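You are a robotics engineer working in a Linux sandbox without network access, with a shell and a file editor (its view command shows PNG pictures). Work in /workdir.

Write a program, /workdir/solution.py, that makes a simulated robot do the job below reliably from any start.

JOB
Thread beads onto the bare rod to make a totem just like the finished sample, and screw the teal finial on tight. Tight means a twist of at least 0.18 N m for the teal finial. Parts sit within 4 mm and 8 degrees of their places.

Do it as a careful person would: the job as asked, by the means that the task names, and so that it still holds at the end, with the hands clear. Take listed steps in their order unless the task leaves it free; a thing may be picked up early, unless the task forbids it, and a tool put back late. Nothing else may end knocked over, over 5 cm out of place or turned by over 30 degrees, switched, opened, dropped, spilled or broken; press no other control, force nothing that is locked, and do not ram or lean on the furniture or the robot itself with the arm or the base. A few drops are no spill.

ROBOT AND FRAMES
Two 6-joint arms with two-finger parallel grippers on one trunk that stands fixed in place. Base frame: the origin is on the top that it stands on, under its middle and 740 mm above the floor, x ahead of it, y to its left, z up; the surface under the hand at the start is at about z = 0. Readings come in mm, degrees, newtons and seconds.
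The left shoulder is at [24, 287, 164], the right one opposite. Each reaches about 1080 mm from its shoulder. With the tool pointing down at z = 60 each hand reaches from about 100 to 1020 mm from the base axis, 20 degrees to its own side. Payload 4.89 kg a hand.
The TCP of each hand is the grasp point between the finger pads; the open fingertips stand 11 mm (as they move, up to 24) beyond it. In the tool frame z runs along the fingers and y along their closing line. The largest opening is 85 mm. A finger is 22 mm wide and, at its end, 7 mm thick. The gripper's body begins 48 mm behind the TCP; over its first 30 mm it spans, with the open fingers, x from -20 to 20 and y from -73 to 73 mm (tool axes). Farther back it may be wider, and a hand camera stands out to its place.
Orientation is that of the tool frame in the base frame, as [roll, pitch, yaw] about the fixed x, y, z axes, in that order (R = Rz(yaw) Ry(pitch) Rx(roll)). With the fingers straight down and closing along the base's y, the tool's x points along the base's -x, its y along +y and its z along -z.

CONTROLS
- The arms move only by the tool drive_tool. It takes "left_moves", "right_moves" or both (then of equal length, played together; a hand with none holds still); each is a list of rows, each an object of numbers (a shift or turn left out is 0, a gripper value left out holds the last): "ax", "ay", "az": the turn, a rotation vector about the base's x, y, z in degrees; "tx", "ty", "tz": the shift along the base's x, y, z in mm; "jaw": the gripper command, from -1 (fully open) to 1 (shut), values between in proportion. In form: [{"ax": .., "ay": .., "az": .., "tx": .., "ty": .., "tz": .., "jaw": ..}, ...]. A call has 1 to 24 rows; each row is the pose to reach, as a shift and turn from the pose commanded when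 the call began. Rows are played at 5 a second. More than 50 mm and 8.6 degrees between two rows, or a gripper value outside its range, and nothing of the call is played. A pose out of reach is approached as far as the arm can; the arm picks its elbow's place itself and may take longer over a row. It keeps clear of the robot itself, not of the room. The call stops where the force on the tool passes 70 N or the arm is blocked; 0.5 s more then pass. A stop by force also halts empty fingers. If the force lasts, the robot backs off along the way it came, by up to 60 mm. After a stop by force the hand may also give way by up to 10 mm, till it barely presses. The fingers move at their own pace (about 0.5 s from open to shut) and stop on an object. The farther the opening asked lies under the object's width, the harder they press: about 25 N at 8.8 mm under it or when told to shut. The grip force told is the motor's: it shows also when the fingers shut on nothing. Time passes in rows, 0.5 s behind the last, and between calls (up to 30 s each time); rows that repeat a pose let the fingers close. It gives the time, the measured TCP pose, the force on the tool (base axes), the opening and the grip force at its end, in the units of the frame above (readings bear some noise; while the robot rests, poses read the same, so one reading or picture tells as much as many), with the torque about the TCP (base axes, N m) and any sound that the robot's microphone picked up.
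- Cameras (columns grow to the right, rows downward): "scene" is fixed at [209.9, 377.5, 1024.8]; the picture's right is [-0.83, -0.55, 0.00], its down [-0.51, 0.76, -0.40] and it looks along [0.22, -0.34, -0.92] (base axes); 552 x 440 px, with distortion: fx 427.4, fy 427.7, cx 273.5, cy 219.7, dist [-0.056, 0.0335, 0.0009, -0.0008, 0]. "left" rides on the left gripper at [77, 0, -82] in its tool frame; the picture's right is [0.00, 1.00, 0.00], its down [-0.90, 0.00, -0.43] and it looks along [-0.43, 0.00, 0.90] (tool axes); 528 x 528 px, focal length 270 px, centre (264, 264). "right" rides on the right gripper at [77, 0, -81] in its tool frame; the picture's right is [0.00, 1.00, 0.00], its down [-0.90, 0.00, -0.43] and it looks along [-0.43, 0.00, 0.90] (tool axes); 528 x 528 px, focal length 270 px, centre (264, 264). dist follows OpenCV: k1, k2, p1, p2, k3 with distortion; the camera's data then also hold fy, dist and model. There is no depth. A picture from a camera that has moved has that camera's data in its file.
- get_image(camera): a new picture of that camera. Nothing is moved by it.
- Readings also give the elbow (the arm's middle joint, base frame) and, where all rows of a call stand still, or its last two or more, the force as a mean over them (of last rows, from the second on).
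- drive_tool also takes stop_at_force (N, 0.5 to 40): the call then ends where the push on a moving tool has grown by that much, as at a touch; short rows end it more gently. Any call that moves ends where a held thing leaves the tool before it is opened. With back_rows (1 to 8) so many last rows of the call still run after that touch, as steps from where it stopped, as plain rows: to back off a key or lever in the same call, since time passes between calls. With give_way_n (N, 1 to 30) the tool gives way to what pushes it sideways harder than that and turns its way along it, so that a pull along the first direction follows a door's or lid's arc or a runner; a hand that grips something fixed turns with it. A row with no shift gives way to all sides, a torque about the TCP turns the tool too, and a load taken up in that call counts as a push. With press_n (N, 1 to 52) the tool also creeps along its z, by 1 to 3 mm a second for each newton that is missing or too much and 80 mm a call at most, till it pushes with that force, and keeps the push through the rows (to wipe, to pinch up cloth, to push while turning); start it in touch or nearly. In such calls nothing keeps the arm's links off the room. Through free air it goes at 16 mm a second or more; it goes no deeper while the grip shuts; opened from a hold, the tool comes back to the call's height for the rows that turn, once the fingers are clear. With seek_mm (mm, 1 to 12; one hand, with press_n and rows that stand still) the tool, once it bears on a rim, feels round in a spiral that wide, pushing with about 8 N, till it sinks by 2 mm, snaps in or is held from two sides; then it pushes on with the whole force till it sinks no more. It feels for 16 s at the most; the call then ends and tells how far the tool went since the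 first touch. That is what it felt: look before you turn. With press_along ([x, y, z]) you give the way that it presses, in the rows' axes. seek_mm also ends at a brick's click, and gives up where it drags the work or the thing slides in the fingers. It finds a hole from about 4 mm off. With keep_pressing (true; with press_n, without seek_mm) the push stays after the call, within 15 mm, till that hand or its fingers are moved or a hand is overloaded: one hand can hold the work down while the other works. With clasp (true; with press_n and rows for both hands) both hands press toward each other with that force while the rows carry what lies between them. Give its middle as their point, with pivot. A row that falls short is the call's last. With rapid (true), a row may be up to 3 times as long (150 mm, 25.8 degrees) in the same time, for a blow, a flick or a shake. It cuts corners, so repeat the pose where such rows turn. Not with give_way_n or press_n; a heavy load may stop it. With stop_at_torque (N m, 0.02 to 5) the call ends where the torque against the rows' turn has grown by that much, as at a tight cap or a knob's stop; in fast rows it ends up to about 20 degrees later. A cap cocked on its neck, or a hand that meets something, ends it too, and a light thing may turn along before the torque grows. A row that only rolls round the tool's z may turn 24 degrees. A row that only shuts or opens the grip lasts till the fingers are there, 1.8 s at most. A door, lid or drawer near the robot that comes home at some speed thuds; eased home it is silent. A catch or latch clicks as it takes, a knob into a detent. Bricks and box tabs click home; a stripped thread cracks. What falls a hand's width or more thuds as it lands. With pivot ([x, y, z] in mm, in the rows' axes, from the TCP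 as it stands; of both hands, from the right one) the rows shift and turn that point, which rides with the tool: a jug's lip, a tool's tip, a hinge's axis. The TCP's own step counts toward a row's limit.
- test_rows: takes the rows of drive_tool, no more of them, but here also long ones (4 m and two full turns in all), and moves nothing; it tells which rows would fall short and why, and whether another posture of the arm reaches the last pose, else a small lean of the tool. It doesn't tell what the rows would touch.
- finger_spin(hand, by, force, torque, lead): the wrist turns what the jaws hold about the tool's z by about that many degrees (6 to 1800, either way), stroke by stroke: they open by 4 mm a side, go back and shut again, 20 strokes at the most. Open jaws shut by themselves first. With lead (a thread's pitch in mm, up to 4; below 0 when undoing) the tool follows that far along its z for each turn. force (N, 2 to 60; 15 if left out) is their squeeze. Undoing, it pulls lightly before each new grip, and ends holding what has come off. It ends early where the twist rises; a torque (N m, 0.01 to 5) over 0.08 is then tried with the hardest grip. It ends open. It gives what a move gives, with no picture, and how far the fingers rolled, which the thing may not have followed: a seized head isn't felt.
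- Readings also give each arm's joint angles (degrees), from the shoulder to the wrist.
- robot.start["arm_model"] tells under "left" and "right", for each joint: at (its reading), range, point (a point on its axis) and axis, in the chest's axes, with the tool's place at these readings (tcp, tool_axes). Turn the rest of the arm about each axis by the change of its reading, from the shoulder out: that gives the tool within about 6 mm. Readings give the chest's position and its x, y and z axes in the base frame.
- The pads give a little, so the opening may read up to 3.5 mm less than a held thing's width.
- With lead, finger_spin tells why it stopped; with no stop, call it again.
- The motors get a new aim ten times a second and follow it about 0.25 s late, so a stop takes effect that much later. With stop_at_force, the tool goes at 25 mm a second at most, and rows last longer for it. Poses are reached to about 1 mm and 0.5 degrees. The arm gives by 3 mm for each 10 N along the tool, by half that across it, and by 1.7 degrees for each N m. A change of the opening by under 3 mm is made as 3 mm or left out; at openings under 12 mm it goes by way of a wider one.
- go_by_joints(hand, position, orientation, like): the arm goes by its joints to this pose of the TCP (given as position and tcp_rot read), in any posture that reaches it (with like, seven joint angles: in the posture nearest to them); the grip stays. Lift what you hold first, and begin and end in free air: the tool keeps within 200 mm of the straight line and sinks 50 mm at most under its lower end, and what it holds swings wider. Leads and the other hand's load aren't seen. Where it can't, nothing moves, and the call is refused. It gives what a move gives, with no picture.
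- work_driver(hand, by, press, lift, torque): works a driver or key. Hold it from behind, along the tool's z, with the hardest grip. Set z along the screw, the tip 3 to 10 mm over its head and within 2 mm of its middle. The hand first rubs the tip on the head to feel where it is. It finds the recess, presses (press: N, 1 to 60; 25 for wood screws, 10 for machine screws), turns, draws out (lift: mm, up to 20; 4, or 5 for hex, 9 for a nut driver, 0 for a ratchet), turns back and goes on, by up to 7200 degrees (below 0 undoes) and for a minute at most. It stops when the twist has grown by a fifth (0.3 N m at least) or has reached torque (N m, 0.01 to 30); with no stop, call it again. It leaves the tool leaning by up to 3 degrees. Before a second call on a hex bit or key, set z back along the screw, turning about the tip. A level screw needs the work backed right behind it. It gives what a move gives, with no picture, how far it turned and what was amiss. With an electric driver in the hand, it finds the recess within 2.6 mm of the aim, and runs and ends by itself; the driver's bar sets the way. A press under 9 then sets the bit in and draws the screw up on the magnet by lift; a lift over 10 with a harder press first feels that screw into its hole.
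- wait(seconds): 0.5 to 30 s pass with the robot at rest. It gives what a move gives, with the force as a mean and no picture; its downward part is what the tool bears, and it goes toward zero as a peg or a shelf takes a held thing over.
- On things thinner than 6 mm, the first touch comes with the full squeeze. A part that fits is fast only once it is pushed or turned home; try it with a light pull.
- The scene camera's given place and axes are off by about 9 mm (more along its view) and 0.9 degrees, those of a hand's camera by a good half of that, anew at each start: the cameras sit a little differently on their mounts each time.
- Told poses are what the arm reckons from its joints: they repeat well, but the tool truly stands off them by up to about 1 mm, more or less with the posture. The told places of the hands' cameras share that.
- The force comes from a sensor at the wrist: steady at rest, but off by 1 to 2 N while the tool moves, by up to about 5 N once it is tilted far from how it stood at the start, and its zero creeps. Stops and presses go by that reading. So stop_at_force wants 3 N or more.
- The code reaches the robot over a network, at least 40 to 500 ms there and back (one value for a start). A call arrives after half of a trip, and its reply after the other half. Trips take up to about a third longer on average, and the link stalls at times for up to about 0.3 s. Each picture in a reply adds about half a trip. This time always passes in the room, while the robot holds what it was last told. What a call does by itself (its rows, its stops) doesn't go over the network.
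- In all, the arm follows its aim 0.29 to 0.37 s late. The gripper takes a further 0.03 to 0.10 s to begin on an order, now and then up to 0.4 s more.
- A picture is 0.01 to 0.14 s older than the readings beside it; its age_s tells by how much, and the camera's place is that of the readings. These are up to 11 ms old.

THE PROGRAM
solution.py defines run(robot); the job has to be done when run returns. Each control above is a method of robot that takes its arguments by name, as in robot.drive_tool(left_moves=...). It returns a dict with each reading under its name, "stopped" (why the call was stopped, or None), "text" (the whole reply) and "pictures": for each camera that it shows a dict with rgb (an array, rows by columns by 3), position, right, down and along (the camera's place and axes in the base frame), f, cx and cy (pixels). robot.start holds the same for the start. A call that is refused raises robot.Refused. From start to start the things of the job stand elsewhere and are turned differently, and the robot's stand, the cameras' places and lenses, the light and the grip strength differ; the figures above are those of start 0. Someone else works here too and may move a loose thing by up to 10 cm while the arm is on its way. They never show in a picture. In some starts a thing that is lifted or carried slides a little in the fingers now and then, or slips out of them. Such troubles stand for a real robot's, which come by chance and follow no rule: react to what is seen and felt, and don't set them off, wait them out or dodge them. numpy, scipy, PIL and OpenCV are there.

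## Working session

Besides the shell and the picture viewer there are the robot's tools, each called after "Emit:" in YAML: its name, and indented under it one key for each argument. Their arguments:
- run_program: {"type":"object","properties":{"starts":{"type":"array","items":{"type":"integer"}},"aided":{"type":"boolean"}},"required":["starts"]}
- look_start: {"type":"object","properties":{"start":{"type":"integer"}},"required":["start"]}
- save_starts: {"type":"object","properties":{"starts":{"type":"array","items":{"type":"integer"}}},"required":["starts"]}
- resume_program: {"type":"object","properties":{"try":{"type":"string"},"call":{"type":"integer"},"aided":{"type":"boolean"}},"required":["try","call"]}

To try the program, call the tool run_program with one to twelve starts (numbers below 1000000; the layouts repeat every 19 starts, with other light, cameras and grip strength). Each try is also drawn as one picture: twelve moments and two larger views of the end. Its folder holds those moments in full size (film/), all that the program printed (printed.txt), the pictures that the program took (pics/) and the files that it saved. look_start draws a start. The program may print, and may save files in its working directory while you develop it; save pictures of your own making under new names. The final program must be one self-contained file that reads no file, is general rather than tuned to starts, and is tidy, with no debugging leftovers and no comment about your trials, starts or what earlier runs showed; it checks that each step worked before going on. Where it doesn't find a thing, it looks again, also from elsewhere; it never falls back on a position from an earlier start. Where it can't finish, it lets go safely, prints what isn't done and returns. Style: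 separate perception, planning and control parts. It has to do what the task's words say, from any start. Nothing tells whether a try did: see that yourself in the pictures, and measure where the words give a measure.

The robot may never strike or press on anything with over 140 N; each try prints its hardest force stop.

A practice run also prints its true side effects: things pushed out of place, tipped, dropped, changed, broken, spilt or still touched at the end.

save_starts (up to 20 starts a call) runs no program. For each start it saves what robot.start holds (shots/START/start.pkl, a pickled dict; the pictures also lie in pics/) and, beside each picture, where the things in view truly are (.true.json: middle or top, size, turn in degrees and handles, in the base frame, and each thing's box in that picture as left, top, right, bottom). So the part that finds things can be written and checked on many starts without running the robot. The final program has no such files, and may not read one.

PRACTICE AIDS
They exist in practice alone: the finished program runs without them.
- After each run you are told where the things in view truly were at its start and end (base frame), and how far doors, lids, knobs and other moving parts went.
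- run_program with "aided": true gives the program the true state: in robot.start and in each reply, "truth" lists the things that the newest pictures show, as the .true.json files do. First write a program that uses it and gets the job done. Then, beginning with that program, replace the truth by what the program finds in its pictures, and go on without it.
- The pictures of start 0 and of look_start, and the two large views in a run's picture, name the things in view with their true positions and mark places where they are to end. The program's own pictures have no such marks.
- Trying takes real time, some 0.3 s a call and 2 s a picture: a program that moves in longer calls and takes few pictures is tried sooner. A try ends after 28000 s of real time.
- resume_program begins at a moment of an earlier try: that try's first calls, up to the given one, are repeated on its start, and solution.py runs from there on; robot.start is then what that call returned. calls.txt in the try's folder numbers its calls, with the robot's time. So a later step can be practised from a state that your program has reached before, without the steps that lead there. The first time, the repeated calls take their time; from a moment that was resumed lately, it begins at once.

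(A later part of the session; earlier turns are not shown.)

```bash
cd /workdir && sed -n 118,232p src/c_plan.py; cat src/d_hands.py
```

```text
    def links(self, bones):
        """The links from the base to the wrist as (starts, ends, radius)."""
        base = np.broadcast_to(self.base, bones["tcp"].shape)
        inward = unit(bones["shoulder"] - base)
        return [(base * [1, 1, 0], base, 75.0),
                (base, bones["shoulder"] + 20 * inward, 64.0),
                (bones["shoulder"], bones["upper_end"], 56.0),
                (bones["upper_end"] + 20 * inward, bones["elbow"], 60.0),
                (bones["elbow"], bones["fore_end"], 42.0),
                (bones["fore_end"] - 28 * inward, bones["bend"], 43.0),
                (bones["bend"] - 28 * unit(bones["wrist"] - bones["bend"]), bones["wrist"], 43.0)]


@dataclass(eq=False)
class Grasp:
    """Where a hand shuts on a part, and how the part then lies in the tool frame."""
    side: str
    pose: Pose
    held: Part
    opening: float
    merit: float


class Planner:
    """Chooses poses and routes that keep clear of the scene and of the robot itself."""
    MAST = [(np.array([-160.0, 0, 95]), np.array([76.0, 0, 95]), 30.0),
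            (np.array([0.0, 0, 0]), np.array([0.0, 0, 100]), 52.0),
            (np.array([0.0, 0, 100]), np.array([-160.0, 0, 850]), 28.0)]
    LINK_MARGIN = 10.0
    SELF_MARGIN = 16.0
    TRAVEL_MARGIN = 14.0
    MOST_CHECKS = 1200

    def __init__(self, start, scene, joints):
        self.arms = {side: Arm(start["arm_model"][side], start["chest position"]) for side in SIDES}
        self.scene = scene
        self.joints = joints
        self.resting = joints
        self.tried = []
        self.random = np.random.default_rng(0)

    def rest_pose(self, side):
        outward = -self.arms[side].mirror
        return Pose(np.array([380.0, outward * 430, 470]), tool_frames(UP, heading(-outward * 15), 0))

    # ---- clearance

    def things(self, without=None):
        """What stands on the table, as cylinders."""
        scene = self.scene
        if scene.heaps is None:
            return [(np.array([530.0, y, 0]), np.array([530.0, y, TALLEST]), 290.0) for y in range(-400, 401, 200)]
        foot, sample = scene.foot, scene.sample.centre * [1, 1, 0]
        cylinders = [(foot.at_height(0), foot.at_height(20), FOOT.radius + 2),
                     (foot.at_height(0), foot.at_height(27), 48.0),
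                     (foot.at_height(0), foot.at_height(FOOT.height), 36.0),
                     (foot.at_height(0), scene.rod_tip, ROD_RADIUS),
                     (sample, sample + 70 * UP, 102.0),
                     (sample, sample + TALLEST * UP, 38.0)]
        cylinders += [cylinder_round(bead, 1.0) for bead in scene.threaded()]
        cylinders += [cylinder_round(part, 2.5) for part in scene.loose if part is not without]
        return cylinders + self.MAST

    def other_arm(self, side):
        """The other arm in its resting place, as cylinders."""
        other = SIDES[1 - SIDES.index(side)]
        arm = self.arms[other]
        bones = arm.skeleton(self.resting[other][None])
        links = arm.links(bones) + [(bones["wrist"], bones["tcp"], 50.0)]
        cylinders = [(a[0] - r * unit(b[0] - a[0]), b[0] + r * unit(b[0] - a[0]), r + 20) for a, b, r in links]
        z = bones["frame"][0, :, 2]
        return cylinders + [(bones["tcp"][0] - 130 * z, bones["tcp"][0] + 40 * z, 115.0)]

    def clearance(self, side, joints, opening, held=None, without=None):
        """Spare room to the ground and to everything else, for n sets of joint angles."""
        arm = self.arms[side]
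        bones = arm.skeleton(joints)
        outline, keep = hand_outline(opening)
        if held is not None:
            surface = held.surface(8)
            outline, keep = np.concatenate([outline, surface]), np.append(keep, np.zeros(len(surface)))
        hand = bones["tcp"][:, None] + outline @ bones["frame"].transpose(0, 2, 1)
        links = arm.links(bones)
        own = [segment_distance(hand, a, b) - keep - r for a, b, r in links[:3] + links[4:5]]
        points, keeps = [hand], [keep]
        for (a, b, radius), count in zip(links[2:], (9, 4, 13, 6, 5)):
            points.append(a[:, None] + np.linspace(0, 1, count)[:, None] * (b - a)[:, None])
            keeps.append(np.full(count, radius + self.LINK_MARGIN))
        wrist = np.concatenate(points[-2:], axis=1)
        own += [segment_distance(wrist, a, b) - links[-1][2] - r for a, b, r in links[:3]]
        points, keep = np.concatenate(points, axis=1), np.concatenate(keeps)
        room = cylinder_distance(points, self.things(without) + self.other_arm(side)) - keep
        if self.scene.heaps is not None:
            wall = self.scene.sample.centre[0] + 75 - points[..., 0]
            room = np.minimum(room, np.minimum(wall, self.scene.heaps.distance(points)) - keep)
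        ground = points[..., 2] if self.scene.board is None else self.scene.board.distance(points)
        own_room = np.concatenate(own, axis=1).min(axis=1) - self.SELF_MARGIN
        return (ground - keep).min(axis=1), np.minimum(room.min(axis=1), own_room)

    def sweep(self, side, places, frames, shifts, opening, without=None):
        """For n poses, each visited at the given shifts: its joints and its least room (or -inf)."""
        arm, count = self.arms[side], len(places)
        room, first = np.full(count, np.inf), None
        for shift in shifts:
            joints, reached = arm.solve(places + shift, frames)
            first = joints if first is None else first
            room[~reached | (np.abs(joints[:, 5] - first[:, 5]) > 90)] = -np.inf
            alive = np.flatnonzero(room >= 0)
            if len(alive):
                ground, things = self.clearance(side, joints[alive], opening, without=without)
                room[alive] = np.minimum(room[alive], np.where((ground >= 0) & (things >= 0), things, -np.inf))
        return first, room

    def strain(self, side, joints):
        """A cost for long joint travel and for awkward postures."""
# =====================================================================================
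# Control: moving the hands, and the steps of the job
# =====================================================================================


class Slipped(Trouble):
    """A held part has left the fingers."""


class Hands:
    """Turns poses into rows for the robot and keeps track of its readings."""
    ROWS_PER_CALL = 24
    ROW_SHIFT = 44.0
    ROW_TURN = 7.7
    FULL_SQUEEZE = 8.8  # how far under a part's width the opening has to be for the hardest grip

    def __init__(self, robot):
        self.robot = robot
        self.joints = {}
        self.opening = dict.fromkeys(SIDES, FULL_OPENING)
        self.held = dict.fromkeys(SIDES)
        self.take_in(robot.start)
        self.aim = {side: self.pose(side) for side in SIDES}

    def take_in(self, reading):
        self.reading = reading
        for side in SIDES:
            self.joints[side] = np.array(reading[f"{side}_joint angles"])[Arm.MOVING]

    def pose(self, side):
        frame = Rotation.from_euler("xyz", self.reading[f"{side}_tcp_rot"], degrees=True).as_matrix()
        return Pose(np.array(self.reading[f"{side}_position"], dtype=float), frame)

    def gap(self, side):
        return self.reading[f"{side}_finger_gap"]

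    def grip(self, side):
        return self.reading[f"{side}_grasp_force"]

    def twist(self, side):
        """The torque about the vertical at the wrist, as a mean over a few readings."""
        return np.mean([self.robot.wait(seconds=0.5)[f"{side}_wrist_torque"][2] for _ in range(3)])

    def load(self, side):
        """The held part, in the base frame."""
        return self.held[side].carried_by(self.pose(side))

    def holds(self, side, shape):
        return -5.0 < self.gap(side) - 2 * shape.radius < 3.5

    def row_turn(self, options):
        return self.ROW_TURN * (3 if "rapid" in options else 1)

    def rows(self, side, poses, options):
        """Rows for as many of the poses as one call can take."""
        aim, rows, before = self.aim[side], [], np.zeros(3)
        for pose in poses[:self.ROWS_PER_CALL]:
            rotation = turn_between(aim.frame, pose.frame)
            if rows and np.linalg.norm(rotation - before) > self.row_turn(options) + 0.8:
                break
            values = np.concatenate([pose.place - aim.place, rotation, [1 - 2 * self.opening[side] / FULL_OPENING]])
            rows.append(dict(zip(("tx", "ty", "tz", "ax", "ay", "az", "jaw"), map(float, values))))
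            before = rotation
        return rows

    def play(self, side, poses, **options):
        """Moves through closely spaced poses; tells whether a touch that was asked for ended the move."""
        while poses:
            rows = self.rows(side, poses, options)
            self.take_in(self.robot.drive_tool(**{f"{side}_moves": rows}, **options))
            goal, poses = poses[len(rows) - 1], poses[len(rows):]
            pose, stopped = self.pose(side), self.reading["stopped"]
            short = (np.linalg.norm(pose.place - goal.place) > 5
                     or np.linalg.norm(turn_between(pose.frame, goal.frame)) > 3)
            self.aim[side] = pose if stopped or short or "press_n" in options else goal
            if self.held[side] is not None:
                self.check_hold(side, stopped)
            if stopped and options:
                return True
            if stopped or (short and "press_n" not in options):
                raise Trouble(f"the {side} hand fell short: {stopped or 'it did not reach the pose'}")
        return False

    def check_hold(self, side, stopped):
        held = self.held[side]
        if stopped:
            self.take_in(self.robot.wait(seconds=0.5))
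        if self.gap(side) < 1.4 * held.shape.radius:
            self.held[side] = None
            raise Slipped(f"the {held.name} has left the {side} hand")

    def line(self, side, goal, step=ROW_SHIFT, settle=0, **options):
        """Moves straight to a pose and stays there for some rows."""
        start = self.aim[side]
        shift, rotation = goal.place - start.place, turn_between(start.frame, goal.frame)
        count = int(np.ceil(max(np.linalg.norm(shift) / step, np.linalg.norm(rotation) / self.ROW_TURN, 1)))
        poses = [Pose(start.place + share * shift, turn(share * rotation) @ start.frame)
                 for share in np.arange(1, count + 1) / count]
        return self.play(side, poses + [goal] * settle, **options)

    def shift(self, side, shift, **options):
        return self.line(side, self.aim[side].shifted(shift), **options)

    def swivel(self, side, degrees, **options):
        """Turns a hand about the vertical through its TCP."""
        aim, count = self.aim[side], int(abs(degrees) // self.row_turn(options)) + 1
        poses = [Pose(aim.place, turn(degrees * row / count * UP) @ aim.frame) for row in range(1, count + 1)]
        self.play(side, poses + poses[-1:], **options)

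    def set_opening(self, side, opening):
        if opening > 0:
            self.held[side] = None
        self.opening[side] = min(opening, FULL_OPENING)
        self.play(side, [self.aim[side]] * 2)

    def squeeze(self, side, force):
        """Shuts the fingers on something; if they press harder than a force, grips anew with about that force."""
        self.set_opening(side, 0)
        width, share = self.gap(side), force / max(self.grip(side), 1.0)
        if share < 0.9:
            self.set_opening(side, width + GRIP_SLACK)
            self.set_opening(side, max(width - 1 - share * self.FULL_SQUEEZE, 0))

    def press_down(self, side, force, **options):
        self.play(side, [self.aim[side]] * 3, press_n=force, press_along=[0, 0, -1], **options)

    def spin(self, side, degrees, **options):
        """Turns what is between the fingers stroke by stroke; tells whether the twist rose, and how far it went."""
        self.take_in(self.robot.finger_spin(hand=side, by=degrees, **options))
        self.aim[side], self.held[side] = self.pose(side), None
        return "twist" in (self.reading["stopped"] or ""), self.reading["fingers rolled"]
```

```bash
cd /workdir && cat src/b_perception.py
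```

```text
# =====================================================================================
# Perception: from pictures to the places of things
# =====================================================================================

TABLE_COLOUR = np.array([138.0, 122.0, 93.0])
PAINTS = {"red": (160, 56, 36), "orange": (214, 118, 52), "yellow": (226, 186, 72), "green": (84, 130, 82),
          "teal": (46, 116, 112), "blue": (70, 100, 154), "white": (238, 234, 222), "black": (66, 61, 55)}
SHADED_PAINTS = {"red": (80, 20, 8), "orange": (141, 72, 23), "yellow": (110, 88, 15), "green": (42, 70, 38),
                 "teal": (33, 97, 96), "blue": (20, 36, 63), "white": (124, 122, 112), "black": (18, 13, 9)}
BACKDROPS = {"table": (138, 118, 82), "worn": (150, 142, 120), "board": (126, 110, 88), "shade": (88, 76, 56),
             "foot": (96, 68, 52), "cloth": (140, 80, 50)}
TABLE_CORNERS = (60, -660), (760, 700)
MAP_STEP = 2.0
BLOCK_HEIGHT = 35.0


def sample(image, pixels, how=cv2.INTER_LINEAR):
    """An image's values at an array of pixel positions; zero outside the image."""
    where = np.clip(pixels, -9, 9999).astype(np.float32).reshape(len(pixels), -1, 2)
    return cv2.remap(image, where, None, how).reshape(pixels.shape[:-1] + image.shape[2:])


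def tone(rgb, lightness):
    """Colours as two log ratios, which shading leaves alone, and a weighted log brightness."""
    r, g, b = np.moveaxis(np.log(np.asarray(rgb, dtype=np.float32) + 10), -1, 0)
    return np.stack([r - g, (r + g) / 2 - b, lightness * (r + g + b) / 3], axis=-1)


def nearest_colours(rgb, palette, lightness):
    """For an array of colours, the names of the nearest ones in a palette."""
    distances = cdist(tone(rgb, lightness).reshape(-1, 3), tone(list(palette.values()), lightness))
    return np.array(list(palette))[distances.argmin(axis=1)].reshape(rgb.shape[:-1])


def level_grid(low, high, step, level):
    """A grid of points at one height, with x along its rows and y along its columns."""
    x, y = np.meshgrid(np.arange(low[0], high[0], step), np.arange(low[1], high[1], step), indexing="ij")
    return np.stack([x, y, np.full(x.shape, level)], axis=-1).astype(float)


def round_kernel(radius):
    return cv2.getStructuringElement(cv2.MORPH_ELLIPSE, (2 * radius + 1,) * 2)


# ---- cameras

@dataclass(eq=False)
class Calibration:
    """A hand camera's shift and turn on its mount, in its own frame, and its colour gains."""
    mount: np.ndarray
    gains: np.ndarray


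class View:
    """One picture of a hand camera, with the camera's place and what the hand itself hides."""

    def __init__(self, picture, tool, opening):
        self.raw = np.ascontiguousarray(picture["rgb"])
        self.focal = picture["f"]
        self.middle = np.array([picture["cx"], picture["cy"]]) - 0.5
        axes = np.array([picture["right"], picture["down"], picture["along"]]).T
        self.told = Pose(np.array(picture["position"], dtype=float), Rotation.from_matrix(axes).as_matrix())
        self.eye, self.frame = self.told.place, self.told.frame
        self.tool, self.opening = tool, opening
        self.rgb = self.lab = None
        self.free = self.uncovered()

    def remount(self, mount):
        self.eye = self.told.place + self.told.frame @ mount[:3]
        self.frame = self.told.frame @ turn(mount[3:])

    def correct(self, calibration):
        self.remount(calibration.mount)
        self.free = self.uncovered()
        self.rgb = (self.raw * calibration.gains).astype(np.float32)
        smooth = np.minimum(cv2.GaussianBlur(self.rgb, (0, 0), 0.6) / 255, 1)
        self.lab = cv2.cvtColor(smooth, cv2.COLOR_RGB2Lab) * np.float32([0.55, 1, 1])
        return self

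    def uncovered(self):
        """For each pixel, how far it lies from the fingers, the palm and the picture's border."""
        mask = np.pad(np.ones(np.subtract(self.raw.shape[:2], 2), np.uint8), 1)
        outline = hand_outline(self.opening)[0]
        outline = outline[(outline[:, 2] > -75) & (outline[:, 0] > -25)]
        for group in (outline[:, 1] >= self.opening / 2, outline[:, 1] <= -self.opening / 2, outline[:, 2] < -45):
            pixels = self.project(self.tool.place + outline[group] @ self.tool.frame.T)
            cv2.fillConvexPoly(mask, cv2.convexHull(pixels.astype(np.int32)), 0)
        return cv2.distanceTransform(mask, cv2.DIST_L2, 3)

    def project(self, points):
        local = (points - self.eye) @ self.frame
        return local[..., :2] / np.maximum(local[..., 2:], 1e-3) * self.focal + self.middle

    def rays(self, pixels):
        flat = (pixels - self.middle) / self.focal
        return unit(np.concatenate([flat, np.ones_like(flat[..., :1])], axis=-1) @ self.frame.T)

    def scale(self, point):
        """Pixels per mm at a point."""
        return self.focal / max((point - self.eye) @ self.frame[:, 2], 1e-3)

    def shows(self, points, margin=4):
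        return sample(self.free, self.project(points)) > margin

    def colours(self, points):
        return sample(self.rgb, self.project(points))


def calibrate(views):
    """Sets up a camera from several views of the table: its grain gives the mount, its colour the gains."""
    ground = level_grid((40, -560), (640, 560), 1.0, BOARD_SIZE[2])
    sift, features, wood = cv2.SIFT_create(nfeatures=2000, contrastThreshold=0.01), [], []
    for view in views:
        flat, shown = sample(view.raw, view.project(ground), cv2.INTER_CUBIC), view.shows(ground, 10)
        keys, descriptors = sift.detectAndCompute(cv2.cvtColor(flat, cv2.COLOR_RGB2GRAY), shown.astype(np.uint8))
        wood.append(flat[shown][::23])
        if len(keys) > 10:
            features.append((view, ground[0, 0] + [(key.pt[1], key.pt[0], 0) for key in keys], descriptors))
    matches = []
    for (one, spots, descriptors), (other, other_spots, other_descriptors) in itertools.combinations(features, 2):
        near = (cdist(spots, other_spots) < 45).astype(np.uint8)
        pairs = cv2.BFMatcher().knnMatch(descriptors, other_descriptors, 2, mask=near)
        good = [pair[0] for pair in pairs if len(pair) == 2 and pair[0].distance < 0.7 * pair[1].distance]
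        if len(good) > 5:
            matches.append((one, one.project(spots[[match.queryIdx for match in good]]),
                            other, other.project(other_spots[[match.trainIdx for match in good]])))
    if sum(len(match[1]) for match in matches) < 100:
        raise Trouble("too little of the table was seen to set up a hand camera")

    def misses(mount):
        for view in views:
            view.remount(mount)
        return np.concatenate([unit(np.cross(one.rays(a), other.rays(b))) @ (one.eye - other.eye)
                               for one, a, other, b in matches])

    mount = np.zeros(6)
    for tolerance in (3.0, 1.0, 0.5):
        mount = least_squares(misses, mount, loss="cauchy", f_scale=tolerance).x
    gains = TABLE_COLOUR / np.median(np.concatenate(wood), axis=0)
    return Calibration(mount, gains / gains.mean())


# ---- the table from above

class TopView:
    """The table at one height as the median of many views, so that what is tall or passing drops out."""

    def __init__(self, views, level):
        self.points = level_grid(*TABLE_CORNERS, MAP_STEP, level)
        layers = np.array([np.where(view.shows(self.points, 10)[..., None], view.colours(self.points), np.nan)
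                           for view in views])
        for _ in range(2):
            ratios = (self.median(layers[:, ::4, ::4]) + 4) / (layers[:, ::4, ::4] + 4)
            layers *= np.nanmedian(ratios, axis=(1, 2), keepdims=True)
        rgb = self.median(layers)
        rgb = rgb * TABLE_COLOUR / np.nanmedian(rgb, axis=(0, 1))
        self.rgb = np.where(np.isnan(rgb), TABLE_COLOUR, rgb).astype(np.float32)

    @staticmethod
    def median(layers):
        count = np.sum(~np.isnan(layers), axis=0, keepdims=True)
        ordered = np.sort(layers, axis=0)
        middles = np.maximum((count - 1) // 2, 0), count // 2
        return np.mean([np.take_along_axis(ordered, middle, 0)[0] for middle in middles], axis=0)

    def labels(self):
        """For each cell, the name of the nearest paint or backdrop colour."""
        return nearest_colours(cv2.GaussianBlur(self.rgb, (0, 0), 0.7), {**PAINTS, **BACKDROPS}, 0.6)

    def near(self, place, radius):
        return np.linalg.norm(self.points[..., :2] - place[:2], axis=-1) < radius

    def best_match(self, image, template, allowed=True):
        """The score and the place at which a template fits an image of the cells best."""
        response = np.where(allowed, cv2.filter2D(image, -1, template.astype(np.float32)), -np.inf)
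        cell = np.unravel_index(np.argmax(response), response.shape)
        return response[cell], self.points[cell][:2]


def step_template(outside, width):
    """Weights that compare a band inside an outline with a band outside it."""
    weights = -np.sign(outside) * (np.abs(outside) < width)
    return np.where(weights > 0, 1 / np.sum(weights > 0), weights / np.sum(weights < 0))


def find_board(views):
    """The board is a little greyer and darker than the table round it."""
    top = TopView(views, BOARD_SIZE[2])
    tones = tone(top.rgb, 0.25) - tone(TABLE_COLOUR, 0.25)
    dull = np.interp(-tones[..., 1] - tones[..., 2], (-0.08, 0.04, 0.13, 0.2), (0, 1, 1, 0.5)).astype(np.float32)
    whole = np.all(np.abs(top.points - top.points.mean(axis=(0, 1)))[..., :2]
                   < np.ptp(TABLE_CORNERS, axis=0) / 2 - BOARD_SIZE[:2] / 2 - 40, axis=-1)
    cells = level_grid((-300, -440), (301, 441), MAP_STEP, 0)
    found = []
    for yaw in np.arange(-20, 20.1, 0.5):
        outside = Board(np.zeros(2), yaw).beyond_edges(cells).max(axis=-1)
        found.append((*top.best_match(dull, step_template(outside, 12.0), whole), yaw))
    score, centre, yaw = max(found, key=lambda match: match[0])
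    if score < 0.15:
        raise Trouble("the bead board was not found")
    return Board(centre, yaw)


def find_foot(views, level, allowed):
    """A dark brown foot that stands at the given level, among the places that a test allows."""
    top = TopView(views, level + FOOT.outline[2][1])
    redness = (tone(top.rgb, 1.0) - tone(TABLE_COLOUR, 1.0)) @ [1.0, -0.3, -0.12]
    brown = np.interp(redness, (0.06, 0.15, 0.29, 0.38), (0, 1, 1, 0)).astype(np.float32)
    outside = np.linalg.norm(level_grid((-80, -80), (81, 81), MAP_STEP, 0), axis=-1) - FOOT.radius
    score, place = top.best_match(brown, step_template(outside, 12.0), allowed(top.points))
    if score < 0.35:
        raise Trouble("a totem's foot was not found")
    return fit_resting(standing("brown", FOOT, place, level), views)[0]


def find_heaps(top, labels):
    """Large coloured things like a heap of cloth."""
    coloured = ~np.isin(labels, ("table", "worn", "board", "shade", "white", "black"))
    coloured = cv2.morphologyEx(coloured.astype(np.uint8), cv2.MORPH_CLOSE, round_kernel(2))
    count, pieces, stats, _ = cv2.connectedComponentsWithStats(coloured)
    large = [i for i in range(1, count) if stats[i, cv2.CC_STAT_AREA] * MAP_STEP ** 2 > 5000]
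    mask = binary_fill_holes(np.isin(pieces, large))
    depth = distance_transform_edt(mask) - distance_transform_edt(~mask) if large else np.full(mask.shape, -500.0)
    return Heaps(top.points[0, 0, :2], MAP_STEP, MAP_STEP * depth)


def find_patches(top, labels):
    """Patches of paint about as large as a part, as (colour, centre), the largest first."""
    patches = []
    for colour in PAINTS:
        mask = cv2.morphologyEx((labels == colour).astype(np.uint8), cv2.MORPH_CLOSE, round_kernel(1))
        mask = binary_fill_holes(mask)
        depth = distance_transform_edt(mask) * MAP_STEP
        while depth.max() > 6.5:
            cell = np.unravel_index(np.argmax(depth), depth.shape)
            own = mask & top.near(top.points[cell], depth[cell] + 6)
            core = labels[top.near(top.points[cell], 0.8 * depth[cell])]
            if depth[cell] < 36 and np.mean(core == colour) > 0.4:
                patches.append((depth[cell], colour, top.points[own].mean(axis=0)))
            depth[top.near(top.points[cell], 1.3 * depth[cell] + 9)] = 0
    return [patch[1:] for patch in sorted(patches, key=lambda patch: -patch[0])]


# ---- fitting shapes to what the cameras see

@dataclass
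class Sightings:
    """Planes through camera centres that graze a part's outline or run through the mouth of its hole."""
    normals: np.ndarray
    offsets: np.ndarray
    weights: np.ndarray
    hole_seen_from: np.ndarray

    @classmethod
    def through(cls, eye, normals, weights, hole_seen_from=(0.0, 0.0, 0.0)):
        return cls(normals, normals @ eye, weights * np.ones(len(normals)), np.tile(hole_seen_from, (len(normals), 1)))

    @classmethod
    def joined(cls, several):
        return cls(*(np.concatenate(arrays) for arrays in zip(*(vars(one).values() for one in several))))

    def centre_offsets(self, shape, axes):
        """For k axes, how far along each plane's normal the part's centre would have to lie."""
        along = axes @ self.normals.T
        across = np.sqrt(np.maximum(1 - along ** 2, 0))
        outline = np.max([r * across + (h - shape.height / 2) * along for r, h in shape.outline], axis=0)
        mouth = np.sign(axes @ self.hole_seen_from.T) * (shape.height / 2 - 1.0) * along
        return self.offsets - np.where(self.hole_seen_from.any(axis=1), mouth, outline)

    def solve(self, shape, axes, tolerance, prior, stiffness):
        """For k axes: the best centres, held to a prior centre by a stiffness matrix, and their misfits."""
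        wanted = self.centre_offsets(shape, axes) - self.normals @ prior
        products = (self.normals[:, :, None] * self.normals[:, None]).reshape(-1, 9)
        misses = np.zeros_like(wanted)
        for scale in tolerance * np.array([1, 4, 2, 1, 1, 1]):
            weights = self.weights / (1 + (misses / scale) ** 2)
            system = (weights @ products).reshape(-1, 3, 3) + stiffness
            shifts = np.linalg.solve(system, ((weights * wanted) @ self.normals)[..., None])[..., 0]
            misses = shifts @ self.normals.T - wanted
        return prior + shifts, np.log1p((misses / tolerance) ** 2) @ self.weights / max(self.weights.sum(), 1e-6)

    def agreement(self, part):
        """The share of a part's outline that was seen within a millimetre of its place."""
        misses = self.centre_offsets(part.shape, part.axis[None])[0] - self.normals @ part.centre
        return np.mean(np.minimum(4 * self.weights, 1) * (np.abs(misses) < 1.0))


def spread_axes(around, widest, step):
    """Directions within an angle of a given one, about a step apart."""
    first, second = cross_axes(around)
    rings = [(tilt, np.arange(0, 360, 360 / max(round(360 * np.sin(np.radians(tilt)) / step), 1)))
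             for tilt in np.arange(0, widest + 1e-3, step)]
    return np.concatenate([turn(tilt * (heading(angles)[:, :2] @ [first, second])) @ around for tilt, angles in rings])


def fit_freely(part, sightings, widest, tolerance):
    """Finds the centre and axis of a part that agree best with the sightings; gives it and its misfit."""
    for step in (12.0, 3.0, 1.0):
        axes = spread_axes(part.axis, widest, step)
        centres, misfits = sightings.solve(part.shape, axes, tolerance, part.centre, 1e-3 * np.eye(3))
        best, widest = np.argmin(misfits), step
        part = replace(part, centre=centres[best], axis=axes[best])
    return part, misfits[best]


def patch_sightings(view, colour, centre):
    """The outline of a patch of paint in one view, and the dark mouth of a hole within it."""
    sight = unit(centre - view.eye)
    across = np.array(cross_axes(sight))
    directions, radii = heading(np.arange(0, 360, 10.0))[:, :2] @ across, np.arange(0.25, 40, 0.5)
    points = centre + directions[:, None] * radii[:, None]
    if not view.shows(points[:, 56]).all():
        return []
    lightness = 1.0 if colour in ("white", "black") else 0.1
    tones = tone(view.colours(points), lightness)
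    inside, outside = np.median(tones[:, 12:24], axis=(0, 1)), np.median(tones[:, 68:], axis=(0, 1))
    contrast, expected = inside - outside, tone(PAINTS[colour], lightness) - tone(TABLE_COLOUR, lightness)
    if contrast @ expected < 0.3 * expected @ expected or angle_between(contrast, expected) > 45:
        return []
    share = np.clip((tones - outside) @ contrast / (contrast @ contrast), 0, 0.9) - 0.45
    share[:, :14] = 0.1
    edge = median_filter(radii[np.argmax(np.cumsum(share, axis=1), axis=1)] + 0.25, 3, mode="wrap")
    reach = np.max(edge * (directions @ directions.T), axis=1)
    normals = unit(directions - sight * reach[:, None] / np.linalg.norm(centre - view.eye))
    found = [Sightings.through(view.eye, normals, 1.0)]
    cells = level_grid((-24, -24), (24.1, 24.1), 0.5, 0)[..., :2] @ across
    light = tone(view.colours(centre + cells), 1.0)[..., 2]
    hollow = cv2.GaussianBlur(light, (0, 0), 9) - cv2.GaussianBlur(light, (0, 0), 4)
    depth = np.min(reach - cells @ directions.T, axis=-1)
    cell = np.unravel_index(np.argmax(np.where(depth > 3, hollow, -1)), hollow.shape)
    if hollow[cell] > 0.13 and depth[cell] > 4:
        ray = unit(centre + cells[cell] - view.eye)
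        found.append(Sightings.through(view.eye, np.array(cross_axes(ray)), 4.0, -ray))
    return found


def silhouette(view, part, count=60):
    """Evenly spaced pixels on a part's outline, with their outward normals."""
    hull = cv2.convexHull(view.project(part.surface(72)).astype(np.float32))[:, 0].astype(float)
    sides = np.roll(hull, -1, axis=0) - hull
    lengths = np.linalg.norm(sides, axis=1)
    ends = np.cumsum(lengths)
    marks = (np.arange(count) + 0.5) / count * ends[-1]
    side = np.searchsorted(ends, marks)
    along = unit(sides[side])
    return hull[side] + along * (marks - ends[side] + lengths[side])[:, None], along[:, ::-1] * [1, -1]


def edge_strengths(view, pixels, normals, steps):
    """How sharply the colour changes across an outline, at the given steps along its normals."""
    lines = pixels[:, None] + normals[:, None] * steps[:, None]
    change = sample(view.lab, lines + 0.7 * normals[:, None]) - sample(view.lab, lines - 0.7 * normals[:, None])
    return np.linalg.norm(change, axis=-1)


def traced_edges(view, part, reach, among_fingers=False):
    """Where a part's own colours give way to those round it, within some mm of its supposed outline."""
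    pixels, normals = silhouette(view, part)
    reach = np.clip(reach * view.scale(part.centre), 2.0, 20.0)
    steps, middle = np.linspace(-reach, reach, 41), view.project(part.centre)
    lines = pixels[:, None] + normals[:, None] * steps[:, None]
    inside = middle + (pixels - middle)[::2, None] * np.linspace(0.3, 0.92, 6)[:, None]
    outside = pixels[::2, None] + normals[::2, None] * np.linspace(0.6, 1.6, 4)[:, None] * reach
    colours = sample(view.lab, lines).reshape(-1, 3)
    palettes = [sample(view.lab, region).reshape(-1, 3) for region in (inside, outside)]
    own, other = (np.mean((1 + cdist(colours, palette, "sqeuclidean") / 16) ** -3, axis=1) for palette in palettes)
    belongs = (own / (own + other) - 0.5).reshape(len(pixels), -1) * (steps[1] - steps[0])
    gain = np.cumsum(belongs, axis=1) - belongs / 2
    strengths = edge_strengths(view, pixels, normals, steps)
    best = np.argmax(gain + np.sqrt(strengths), axis=1)
    strengths *= np.abs(steps - steps[best, None]) < 1.6
    strength = strengths.max(axis=1)
    crest = np.maximum(strengths - 0.6 * strength[:, None], 0)
    pixels = pixels + normals * (crest @ steps / (crest.sum(axis=1) + 1e-9))[:, None]
    planes = unit(np.cross(view.rays(pixels + normals[:, ::-1] * [-1, 1]), view.rays(pixels)))
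    sureness = gain[np.arange(len(best)), best] - np.maximum(gain[:, 0], gain[:, -1])
    weights = np.clip(strength / 8 - 0.1, 0, 1) * np.clip(sureness / min(reach / 4, 1), 0, 1)
    visible = among_fingers | (sample(view.free, lines).min(axis=1) > 2)
    return Sightings.through(view.eye, planes, weights * visible)


def fit_resting(part, views):
    """Slides and turns a part on its support to match the views; gives it and how well it agrees."""
    for reach in (5.0, 3.0, 2.0):
        sightings = Sightings.joined([traced_edges(view, part, reach) for view in views])
        yaws = np.arange(-6.0, 7.0)
        axes = turn(np.outer(yaws, UP)) @ part.axis
        centres, misfits = sightings.solve(part.shape, axes, 0.6, part.centre, np.diag([1e-2, 1e-2, 1e6]))
        best = np.argmin(misfits + 0.005 * np.abs(yaws))
        part = replace(part, centre=centres[best], axis=axes[best])
    return part, sightings.agreement(part)


def fit_held(held, view):
    """Where a held part lies between the fingers, in the tool frame, and how well that agrees with the view."""
    closing = view.tool.frame[:, 1]
    expected, pitches = held.carried_by(view.tool), np.arange(-30.0, 31.0)
    axes = turn(np.outer(pitches, closing)) @ expected.axis
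    stiffness = 0.5 * np.outer(closing, closing) + 0.03 * np.eye(3)
    fits = []
    for shift in ((0, 0, 0), (6, 0, 0), (-6, 0, 0), (0, 0, 6), (0, 0, -6)):
        part = replace(expected, centre=expected.centre + view.tool.frame @ shift)
        for reach in (6.0, 4.0, 2.5, 2.0) if any(shift) else (3.5, 2.5, 2.0):
            sightings = traced_edges(view, part, reach, among_fingers=True)
            centres, misfits = sightings.solve(part.shape, axes, 0.2 + 0.1 * reach, expected.centre, stiffness)
            best = np.argmin(misfits + 0.006 * np.abs(pitches))
            part = replace(part, centre=centres[best], axis=axes[best])
        fits.append((part.relative_to(view.tool), sightings.agreement(part)))
    return max(fits, key=lambda fit: fit[1] - 0.015 * np.linalg.norm(fit[0].centre - held.centre))


def paint_share(part, view):
    """How much of the picture within a part's outline shows its paint, be it lit, shaded or glaring."""
    middle = view.project(part.centre)
    pixels = middle + (silhouette(view, part)[0] - middle)[:, None] * np.linspace(0.3, 0.85, 5)[:, None]
    colours = sample(view.rgb, pixels)
    lit = nearest_colours(colours, {**PAINTS, **BACKDROPS}, 0.6) == part.colour
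    shaded = nearest_colours(colours, SHADED_PAINTS, 0.35) == part.colour
    return np.mean(lit | shaded | (colours.min(axis=-1) > 225))


def seen_again(part, view):
    """A resting part at its exact place, or None if the view does not show it about where it was."""
    fits = [fit_resting(replace(part, centre=part.centre + shift), [view])
            for shift in grid((0, -11, 11), (0, -11, 11), (0,))]
    distances = [np.linalg.norm(found.centre - part.centre) for found, _ in fits]
    best = np.argmax([agreement - 0.01 * min(distance, 10) for (_, agreement), distance in zip(fits, distances)])
    found, agreement = fits[best]
    outlined = agreement > (0.25 if distances[best] < 3.5 else 0.5)
    return found if outlined and paint_share(found, view) > max(1.1 - agreement, 0.3) else None


# ---- the loose parts

def come_to_rest(part, board):
    """Sets a roughly fitted part exactly onto what lies under it."""
    if part.shape.reversible and part.tilt > 90:
        part = replace(part, axis=-part.axis)
    may_lean = -3 < board.beyond_edges(part.centre).max() < part.shape.radius
    if part.tilt < (13 if may_lean else 25):
        return standing(*part.kind, part.centre, board.level(part.centre))
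    if part.shape.reversible and part.tilt > 78:
        part = replace(part, axis=unit(part.axis * [1, 1, 0]))
    return replace(part, centre=part.centre - np.clip(board.distance(part.surface()).min(), -4, 4) * UP)


def explain_patch(views, colour, centre, board):
    """The parts that a patch of paint may be, by shape, each with the cost of taking it so."""
    seen = [(view, patch_sightings(view, colour, centre)) for view in views]
    seen = [(view, sightings) for view, sightings in seen if sightings]
    if len(seen) < 3:
        return {}
    outlines = Sightings.joined([one for _, sightings in seen for one in sightings])
    holes = [one for _, sightings in seen for one in sightings[1:]]
    shapes, most_tilt = ((FINIAL,), 120) if colour == FINIAL_COLOUR else (BEAD_SHAPES, 180)
    rough = [fit_freely(Part(colour, shape, centre, UP), outlines, most_tilt, 1.2) for shape in shapes]
    rough.sort(key=lambda fit: fit[1])
    choices = {}
    for part, rough_misfit in rough:
        if rough_misfit < min(rough[0][1] + 0.7, 1.8):
            for reach in (4.0, 2.5):
                edges = Sightings.joined([traced_edges(view, part, reach) for view, _ in seen] + holes)
                part, misfit = fit_freely(part, edges, 12, 0.8)
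            afloat = np.clip((abs(board.distance(part.surface()).min()) - 2) / 6, 0, 1)
            if rough_misfit + misfit + afloat < 2.6:
                choices[part.shape] = come_to_rest(part, board), rough_misfit + misfit + afloat
    return choices


def find_loose_things(views, scene):
    """The heaps on the table, and for each loose part what it may be."""
    top = TopView(views, 22.0)
    labels = top.labels()
    labels[top.near(scene.foot.centre, FOOT.radius - 2) | top.near(scene.sample.centre, 105)] = "table"
    finds, taken = [], []
    for colour, centre in find_patches(top, labels):
        if all(np.linalg.norm(centre - other) > 24 for other in taken):
            choices = explain_patch(views, colour, centre, scene.board)
            if choices:
                finds.append(choices)
                taken.append(centre)
                labels[top.near(centre, max(shape.radius for shape in choices) + 4)] = "table"
    return find_heaps(top, labels), finds


def name_parts(finds, wanted):
    """Settles each find's shape so that as many as possible of the wanted kinds are there."""
    parts = [min(choices.values(), key=lambda choice: choice[1])[0] for choices in finds]
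    costs = np.full((len(finds), len(wanted)), 9.0)
    for (row, choices), (column, (colour, shape)) in itertools.product(enumerate(finds), enumerate(wanted)):
        if parts[row].colour == colour and shape in choices:
            extra = choices[shape][1] - choices[parts[row].shape][1]
            costs[row, column] = extra + 0.3 * choices[shape][1] if extra < 0.6 else 9.0
    for row, column in zip(*linear_sum_assignment(costs)):
        if costs[row, column] < 9.0:
            parts[row] = finds[row][wanted[column][1]][0]
    return parts


# ---- totems from the side

def side_evidence(part, view):
    """For a supposed part of a totem: its colour, and how well its front and its flanks bear it out (0 to 2)."""
    toward = np.degrees(np.arctan2(*(view.eye - part.centre)[1::-1]))
    heights = np.linspace(0, part.shape.height, 14)[1:-1, None, None]
    radii = np.interp(heights, *np.transpose(part.shape.outline)[::-1])
    front = part.at_height(heights) + radii * heading(toward + np.linspace(-45, 45, 5))
    colours, counts = np.unique(nearest_colours(view.colours(front), SHADED_PAINTS, 0.35), return_counts=True)
    pixels, normals = silhouette(view, part, 90)
    flank = np.abs(normals @ unit(view.project(part.centre + UP) - view.project(part.centre))) < 0.75
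    steps = np.linspace(-6, 6, 25)
    strengths = edge_strengths(view, pixels[flank], normals[flank], steps * view.scale(part.centre))
    sharpest = strengths[:, np.abs(steps) <= 1.5].max(axis=1) / (strengths.max(axis=1) + 1.5)
    return str(colours[counts.argmax()]), counts.max() / counts.sum() + sharpest.mean()


def read_totem(views, foot):
    """The likeliest lists of the kinds on a foot's rod, from the bottom up, as (score, kinds); best first."""
    base = round(foot.at_height(FOOT.height)[2])
    stacks, finished = {base: [(0.0, ())]}, []
    for level in range(base, round(foot.at_height(ROD_HEIGHT)[2])):
        below = sorted(stacks.get(level, []), key=lambda stack: -stack[0])[:4]
        for shape in BEAD_SHAPES + (FINIAL,) if below else ():
            part = standing("", shape, foot.centre, level)
            showing = [view for view in views if view.shows(part.surface(8)).all()]
            if not showing:
                continue
            colour, evidence = side_evidence(part, min(showing, key=lambda view: abs(unit(view.eye - part.centre)[2])))
            if (colour == FINIAL_COLOUR) == (shape is FINIAL):
                gain = shape.height * (evidence - 1.15) - 6
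                longer = finished if shape is FINIAL else stacks.setdefault(level + shape.height, [])
                longer.extend((score + gain, kinds + ((colour, shape),)) for score, kinds in below)
    return sorted(itertools.chain(finished, *stacks.values()), key=lambda stack: -stack[0])[:5]
```

```bash
cd /workdir && cat log_tail.py t16.py t23.py build.py; ls -la runs/027_*/ | head -80
```

```text
import gzip,pickle,time,functools,builtins,io
LOG=io.StringIO()
def print(*a,**k): builtins.print(*a,**k,file=LOG)
class Spy:
    """dev wrapper: logs truth (aided) and stores pictures"""
    def __init__(s,robot):
        s.robot=robot; s.start=robot.start; s.Refused=robot.Refused; s.T={t['name']:t for t in robot.start.get('truth',[])}; s.shots=[]; s.trace=[]; s.n=0; s.last=None
    def __getattr__(s,name):
        f=getattr(s.robot,name)
        def call(**kw):
            r=f(**kw); s.n+=1
            for t in r.get('truth',[]) or []: s.T[t['name']]=t
            if name=='get_image': s.shots.append(dict(cam=kw['camera'],reply=r,last=s.last,n=s.n,tag=TAG[-1][0],name=TAG[-1][1],T=dict(s.T)))
            else:
                s.last={k:v for k,v in r.items() if k not in('pictures','truth')}
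                s.trace.append((s.n,name,kw,s.last,TAG[-1]))
                h=[l for l in r['text'].split('\n') if l.startswith('heard')]
                st=r['stopped']
                if h or (st and 'stop_at_force' not in kw) or 'press_n' in kw or name=='finger_spin':
                    side='left' if 'left_moves' in kw or kw.get('hand')=='left' else 'right'
                    print('      [%d %s]'%(s.n,name),{k:v for k,v in kw.items() if 'moves' not in k and k!='press_along'},str(st)[:170],h,r[side+'_position'])
            return r
        return call
TAG=[('','')]
def true_of(job,name):
    t=job.robot.T.get(name+' bead') or job.robot.T.get(name)
    return t
def wrap(name,after=None,label=None):
    f=getattr(Job,name)
    @functools.wraps(f)
    def g(self,*a):
        TAG.append((name,label(self,*a) if label else TAG[-1][1]))
        try: r=f(self,*a)
        finally: TAG.pop()
        if after: after(self,r,*a)
        return r
    setattr(Job,name,g)
def r1(x): return np.round(x,1).tolist()
def stamp(j): return '[%d t=%.0f]'%(j.robot.n,j.hands.reading['time_s'])
def a_survey(j,r):
    sc=j.scene; T=j.robot.T; print(stamp(j),'survey',len(sc.loose),'foot',r1(sc.foot.centre[:2]),T.get('totem foot',{}).get('centre'),[(p.name,r1(p.centre),round(p.tilt)) for p in sc.loose if p.tilt>0 or not true_of(j,p.name) and T or T and np.linalg.norm(p.centre-true_of(j,p.name)['centre'])>3])
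def a_pick(j,side,part,grasps):
    h=j.hands.held[side]; print(stamp(j),'picked',part.name,side,'lean %.0f'%np.degrees(np.arctan2(-h.axis[0],-h.axis[2])),'held',r1(h.centre),'gap',j.hands.gap(side),'grip',j.hands.reading[side+'_grasp_force'])
_fit_held=fit_held; LASTFIT=[]
def fit_held(held,view):
    r=_fit_held(held,view); LASTFIT[:]=[held,r[0],r[1],view]; return r
def a_slid(j,r,side):
    held,seen,ag,view=LASTFIT; t=true_of(j,held.name); w=[p.carried_by(view.tool) for p in (held,seen)]
    print('    in hand: diff',r1(seen.centre-held.centre),'%.0f deg'%angle_between(seen.axis,held.axis),'agree %.2f'%ag,'SLID' if r else '',*(('| prior err',r1(w[0].centre-t['centre']),'fit err',r1(w[1].centre-t['centre']),'tilt',t['tilt']) if t else ()))
def a_lower(j,r,side,level): print('    lower ->',r if r is None else round(r,1),'F',j.hands.reading[side+'_ft_force'])
def a_on(j,r,kind,side=None):
    t=true_of(j,kind[0]+' '+kind[1].name); print(stamp(j),'on stack',kind[0],kind[1].name,r,*((t['centre'],t['tilt']) if t else ()))
wrap('survey',a_survey); wrap('pick',a_pick,lambda j,p,g:p.name); wrap('has_slid',a_slid,lambda j,s:j.hands.held[s].name); wrap('lower',a_lower); wrap('is_on_stack',a_on,lambda j,k,s=None:k[0]+' '+k[1].name)
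wrap('put_down',lambda j,r,s:print(stamp(j),'put down',r1(j.scene.loose[-1].centre),true_of(j,j.scene.loose[-1].name)),lambda j,s:j.hands.held[s].name); wrap('read_sample'); wrap('check_totem')
_look=Job.look_at
def look_at(j,*a):
    v=_look(j,*a); print('    look from',r1(v.eye),'at',r1(a[0])); return v
Job.look_at=look_at
_read=read_totem
def read_totem(views,foot):
    r=_read(views,foot); print('    read',[(round(s),len(k)) for s,k in r]); return r
_twist=Hands.twist
def twist(h,side):
    r=_twist(h,side); print('%.2f'%r,end=' '); return r
Hands.twist=twist
_run=run
def run(robot):
    spy=Spy(robot)
    try: _run(spy)
    finally:
        print('calls',spy.n,'time',spy.last and spy.last['time_s']); pickle.dump(spy.shots,gzip.open('shots.pkl.gz','wb',1)); open('log.txt','w').write(LOG.getvalue()); pickle.dump(spy.trace,open('trace.pkl','wb'))
        L=LOG.getvalue().split('\n')
        for l in L:
            if any(w in l for w in('Trouble','Stopped','Not done','matches','False','took a twist')): builtins.print(l.strip()[-60 if 'twist of' in l else -110:])
        if 0: builtins.print('seeks',sum('seek_mm' in l for l in L),'presses',sum('give_way' in l for l in L))
import numpy as np; np.set_printoptions(suppress=True,linewidth=200,precision=2)
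import pickle,sys,gzip
exec(open('final.py').read())
SH={s.name:s for s in BEAD_SHAPES+(FINIAL,)}
def view_of(s):
    h=s['cam']; L=s['last']
    return View(s['reply']['pictures'][h],Pose(np.array(L[h+'_position'],float),Rotation.from_euler('xyz',L[h+'_tcp_rot'],degrees=True).as_matrix()),L[h+'_finger_gap'])
def load(run):
    S=pickle.load(gzip.open(run+'/shots.pkl.gz','rb')); V=[view_of(s) for s in S]
    first=[i for i,s in enumerate(S) if s['tag']=='survey'][:14]
    cal={h:calibrate([V[i] for i in first if S[i]['cam']==h]) for h in SIDES}
    for s,v in zip(S,V): s['view']=v.correct(cal[s['cam']])
    return S
def crop(v,c,parts=(),half=45,size=360):
    p=v.project(np.asarray(c,float)); r=half*v.scale(np.asarray(c,float)); k=size/(2*r)
    M=np.array([[k,0,size/2-k*p[0]],[0,k,size/2-k*p[1]]])
    im=cv2.warpAffine(np.clip(v.rgb,0,255).astype(np.uint8),M,(size,size),flags=cv2.INTER_CUBIC)
    for q,col in zip(parts,((0,255,0),(255,0,255),(0,255,255))):
        if q is None: continue
        px=silhouette(v,q)[0]@M[:,:2].T+M[:,2]
        for x in px: cv2.circle(im,tuple(int(round(a)) for a in x),1,col,-1)
    return im
def sheet(ims,n=4,f='tmp/a.png'):
    ims=list(ims)+[np.zeros_like(ims[0])]*(-len(ims)%n)
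    cv2.imwrite(f,np.vstack([np.hstack(ims[i:i+n]) for i in range(0,len(ims),n)])[...,::-1])
if __name__=='__main__':
    S=load('runs/012_start26'); ims=[]
    for s in S:
        if s['tag']=='pick' and s['name']=='red drum':
            t=s['T']['red drum bead']; print(s['n'],s['cam'],t,s['last'][s['cam']+'_position'])
            p=Part('red',DRUM,np.array(t['centre'],float),UP); seen=seen_again(p,s['view']); f,a=fit_resting(p,[s['view']])
            print('  ',seen and seen.centre,f.centre,a,wears_its_colour(f,s['view']))
            ims.append(crop(s['view'],t['centre'],(p,f)))
    sheet(ims,3)
from t16 import *
S=load('runs/026_start42')
sv=[s for s in S if s['tag']=='survey']; print([s['n'] for s in sv])
G=[s for s in sv if 132<s['n']<=163]; V=[s['view'] for s in G]; T=G[-1]['T']
sc=Scene(); sc.board=find_board(V); sc.foot=find_foot(V,12.,lambda p:sc.board.level(p)>0); sc.sample=find_foot(V,35.,lambda p:np.linalg.norm(p-sc.foot.centre,axis=-1)>130)
h,finds=find_loose_things(V,sc)
for f in finds: print([(p.name,p.centre.round(0),round(p.tilt),round(c,2)) for p,c in f.values()])
c=np.array(T['teal finial']['centre']); fin=[f for f in finds if FINIAL in f][0][FINIAL][0]
ims=[crop(v,c,[fin,standing('teal',FINIAL,c,12)],size=220) for v in V if v.shows(c[None])[0]]
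s=[s for s in S if s['tag']=='pick' and 131<s['n']<140][0]; cone=[f for f in finds if CONE in f and f[CONE][0].colour=='green'][0][CONE][0]
r=fit_resting(cone,[s['view']]); print(r[0].centre,r[1],paint_share(r[0],s['view']))
ims.append(crop(s['view'],cone.centre,[cone],size=220,half=70))
sheet(ims,6)
import sys
parts=[open(f'src/{n}.py').read().strip('\n') for n in ('a_base','b_perception','c_plan','d_hands','e_job')]
text='\n\n\n'.join(parts)+'\n'
open('final.py','w').write(text)
open('solution.py','w').write(text+(''.join('\n\n'+open(f).read() for f in sys.argv[1:])))
runs/027_start100/:
total 57284
drwxr-xr-x  4 agent agent     4096 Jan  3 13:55 .
drwxr-xr-x 69 agent agent     4096 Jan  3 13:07 ..
-rw-r--r--  1 agent agent    10475 Jan  1  1970 calls.txt
drwxr-xr-x  2 agent agent     4096 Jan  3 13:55 film
-rw-r--r--  1 agent agent  1419678 Jan  1  1970 film.png
-rw-r--r--  1 agent agent     5602 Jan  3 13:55 log.txt
drwxr-xr-x  2 agent agent    12288 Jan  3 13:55 pics
-rw-r--r--  1 agent agent      215 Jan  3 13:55 printed.txt
-rw-r--r--  1 agent agent 56142557 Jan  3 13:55 shots.pkl.gz
-rw-r--r--  1 agent agent    94750 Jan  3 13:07 solution.py
-rw-r--r--  1 agent agent   944328 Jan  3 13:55 trace.pkl

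runs/027_start101/:
total 43536
drwxr-xr-x  4 agent agent     4096 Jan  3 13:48 .
drwxr-xr-x 69 agent agent     4096 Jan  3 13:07 ..
-rw-r--r--  1 agent agent     9572 Jan  1  1970 calls.txt
drwxr-xr-x  2 agent agent     4096 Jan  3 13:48 film
-rw-r--r--  1 agent agent  1332814 Jan  1  1970 film.png
-rw-r--r--  1 agent agent     4907 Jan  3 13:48 log.txt
drwxr-xr-x  2 agent agent     4096 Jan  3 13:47 pics
-rw-r--r--  1 agent agent      141 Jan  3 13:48 printed.txt
-rw-r--r--  1 agent agent 42176367 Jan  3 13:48 shots.pkl.gz
-rw-r--r--  1 agent agent    94750 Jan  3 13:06 solution.py
-rw-r--r--  1 agent agent   927853 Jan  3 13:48 trace.pkl

runs/027_start102/:
total 22968
drwxr-xr-x  4 agent agent     4096 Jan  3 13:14 .
drwxr-xr-x 69 agent agent     4096 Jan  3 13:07 ..
-rw-r--r--  1 agent agent     2661 Jan  1  1970 calls.txt
drwxr-xr-x  2 agent agent     4096 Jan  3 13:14 film
-rw-r--r--  1 agent agent  1326774 Jan  1  1970 film.png
-rw-r--r--  1 agent agent     1718 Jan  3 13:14 log.txt
drwxr-xr-x  2 agent agent     4096 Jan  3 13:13 pics
-rw-r--r--  1 agent agent      385 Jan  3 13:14 printed.txt
-rw-r--r--  1 agent agent 21827274 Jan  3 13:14 shots.pkl.gz
-rw-r--r--  1 agent agent    94750 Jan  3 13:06 solution.py
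-rw-r--r--  1 agent agent   237500 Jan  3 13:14 trace.pkl

runs/027_start103/:
total 50060
drwxr-xr-x  4 agent agent     4096 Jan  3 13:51 .
drwxr-xr-x 69 agent agent     4096 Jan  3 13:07 ..
-rw-r--r--  1 agent agent     9803 Jan  1  1970 calls.txt
drwxr-xr-x  2 agent agent     4096 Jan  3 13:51 film
-rw-r--r--  1 agent agent  1359699 Jan  1  1970 film.png
-rw-r--r--  1 agent agent     5053 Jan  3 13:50 log.txt
drwxr-xr-x  2 agent agent     4096 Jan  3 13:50 pics
-rw-r--r--  1 agent agent      144 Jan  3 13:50 printed.txt
-rw-r--r--  1 agent agent 48814271 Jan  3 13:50 shots.pkl.gz
-rw-r--r--  1 agent agent    94750 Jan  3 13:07 solution.py
-rw-r--r--  1 agent agent   942725 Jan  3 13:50 trace.pkl

runs/027_start104/:
total 40956
drwxr-xr-x  4 agent agent     4096 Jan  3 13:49 .
drwxr-xr-x 69 agent agent     4096 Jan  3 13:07 ..
-rw-r--r--  1 agent agent     9394 Jan  1  1970 calls.txt
drwxr-xr-x  2 agent agent     4096 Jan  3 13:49 film
-rw-r--r--  1 agent agent  1279618 Jan  1  1970 film.png
-rw-r--r--  1 agent agent     5308 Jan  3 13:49 log.txt
drwxr-xr-x  2 agent agent     4096 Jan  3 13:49 pics
-rw-r--r--  1 agent agent      170 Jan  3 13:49 printed.txt
-rw-r--r--  1 agent agent 39621427 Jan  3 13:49 shots.pkl.gz
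-rw-r--r--  1 agent agent    94750 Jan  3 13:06 solution.py
-rw-r--r--  1 agent agent   886883 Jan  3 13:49 trace.pkl

runs/027_start105/:
total 45568
drwxr-xr-x  4 agent agent     4096 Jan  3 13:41 .
drwxr-xr-x 69 agent agent     4096 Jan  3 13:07 ..
-rw-r--r--  1 agent agent     8929 Jan  1  1970 calls.txt
drwxr-xr-x  2 agent agent     4096 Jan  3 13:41 film
-rw-r--r--  1 agent agent  1440273 Jan  1  1970 film.png
-rw-r--r--  1 agent agent     4888 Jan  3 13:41 log.txt
drwxr-xr-x  2 agent agent     4096 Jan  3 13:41 pics
-rw-r--r--  1 agent agent      142 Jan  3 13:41 printed.txt
```

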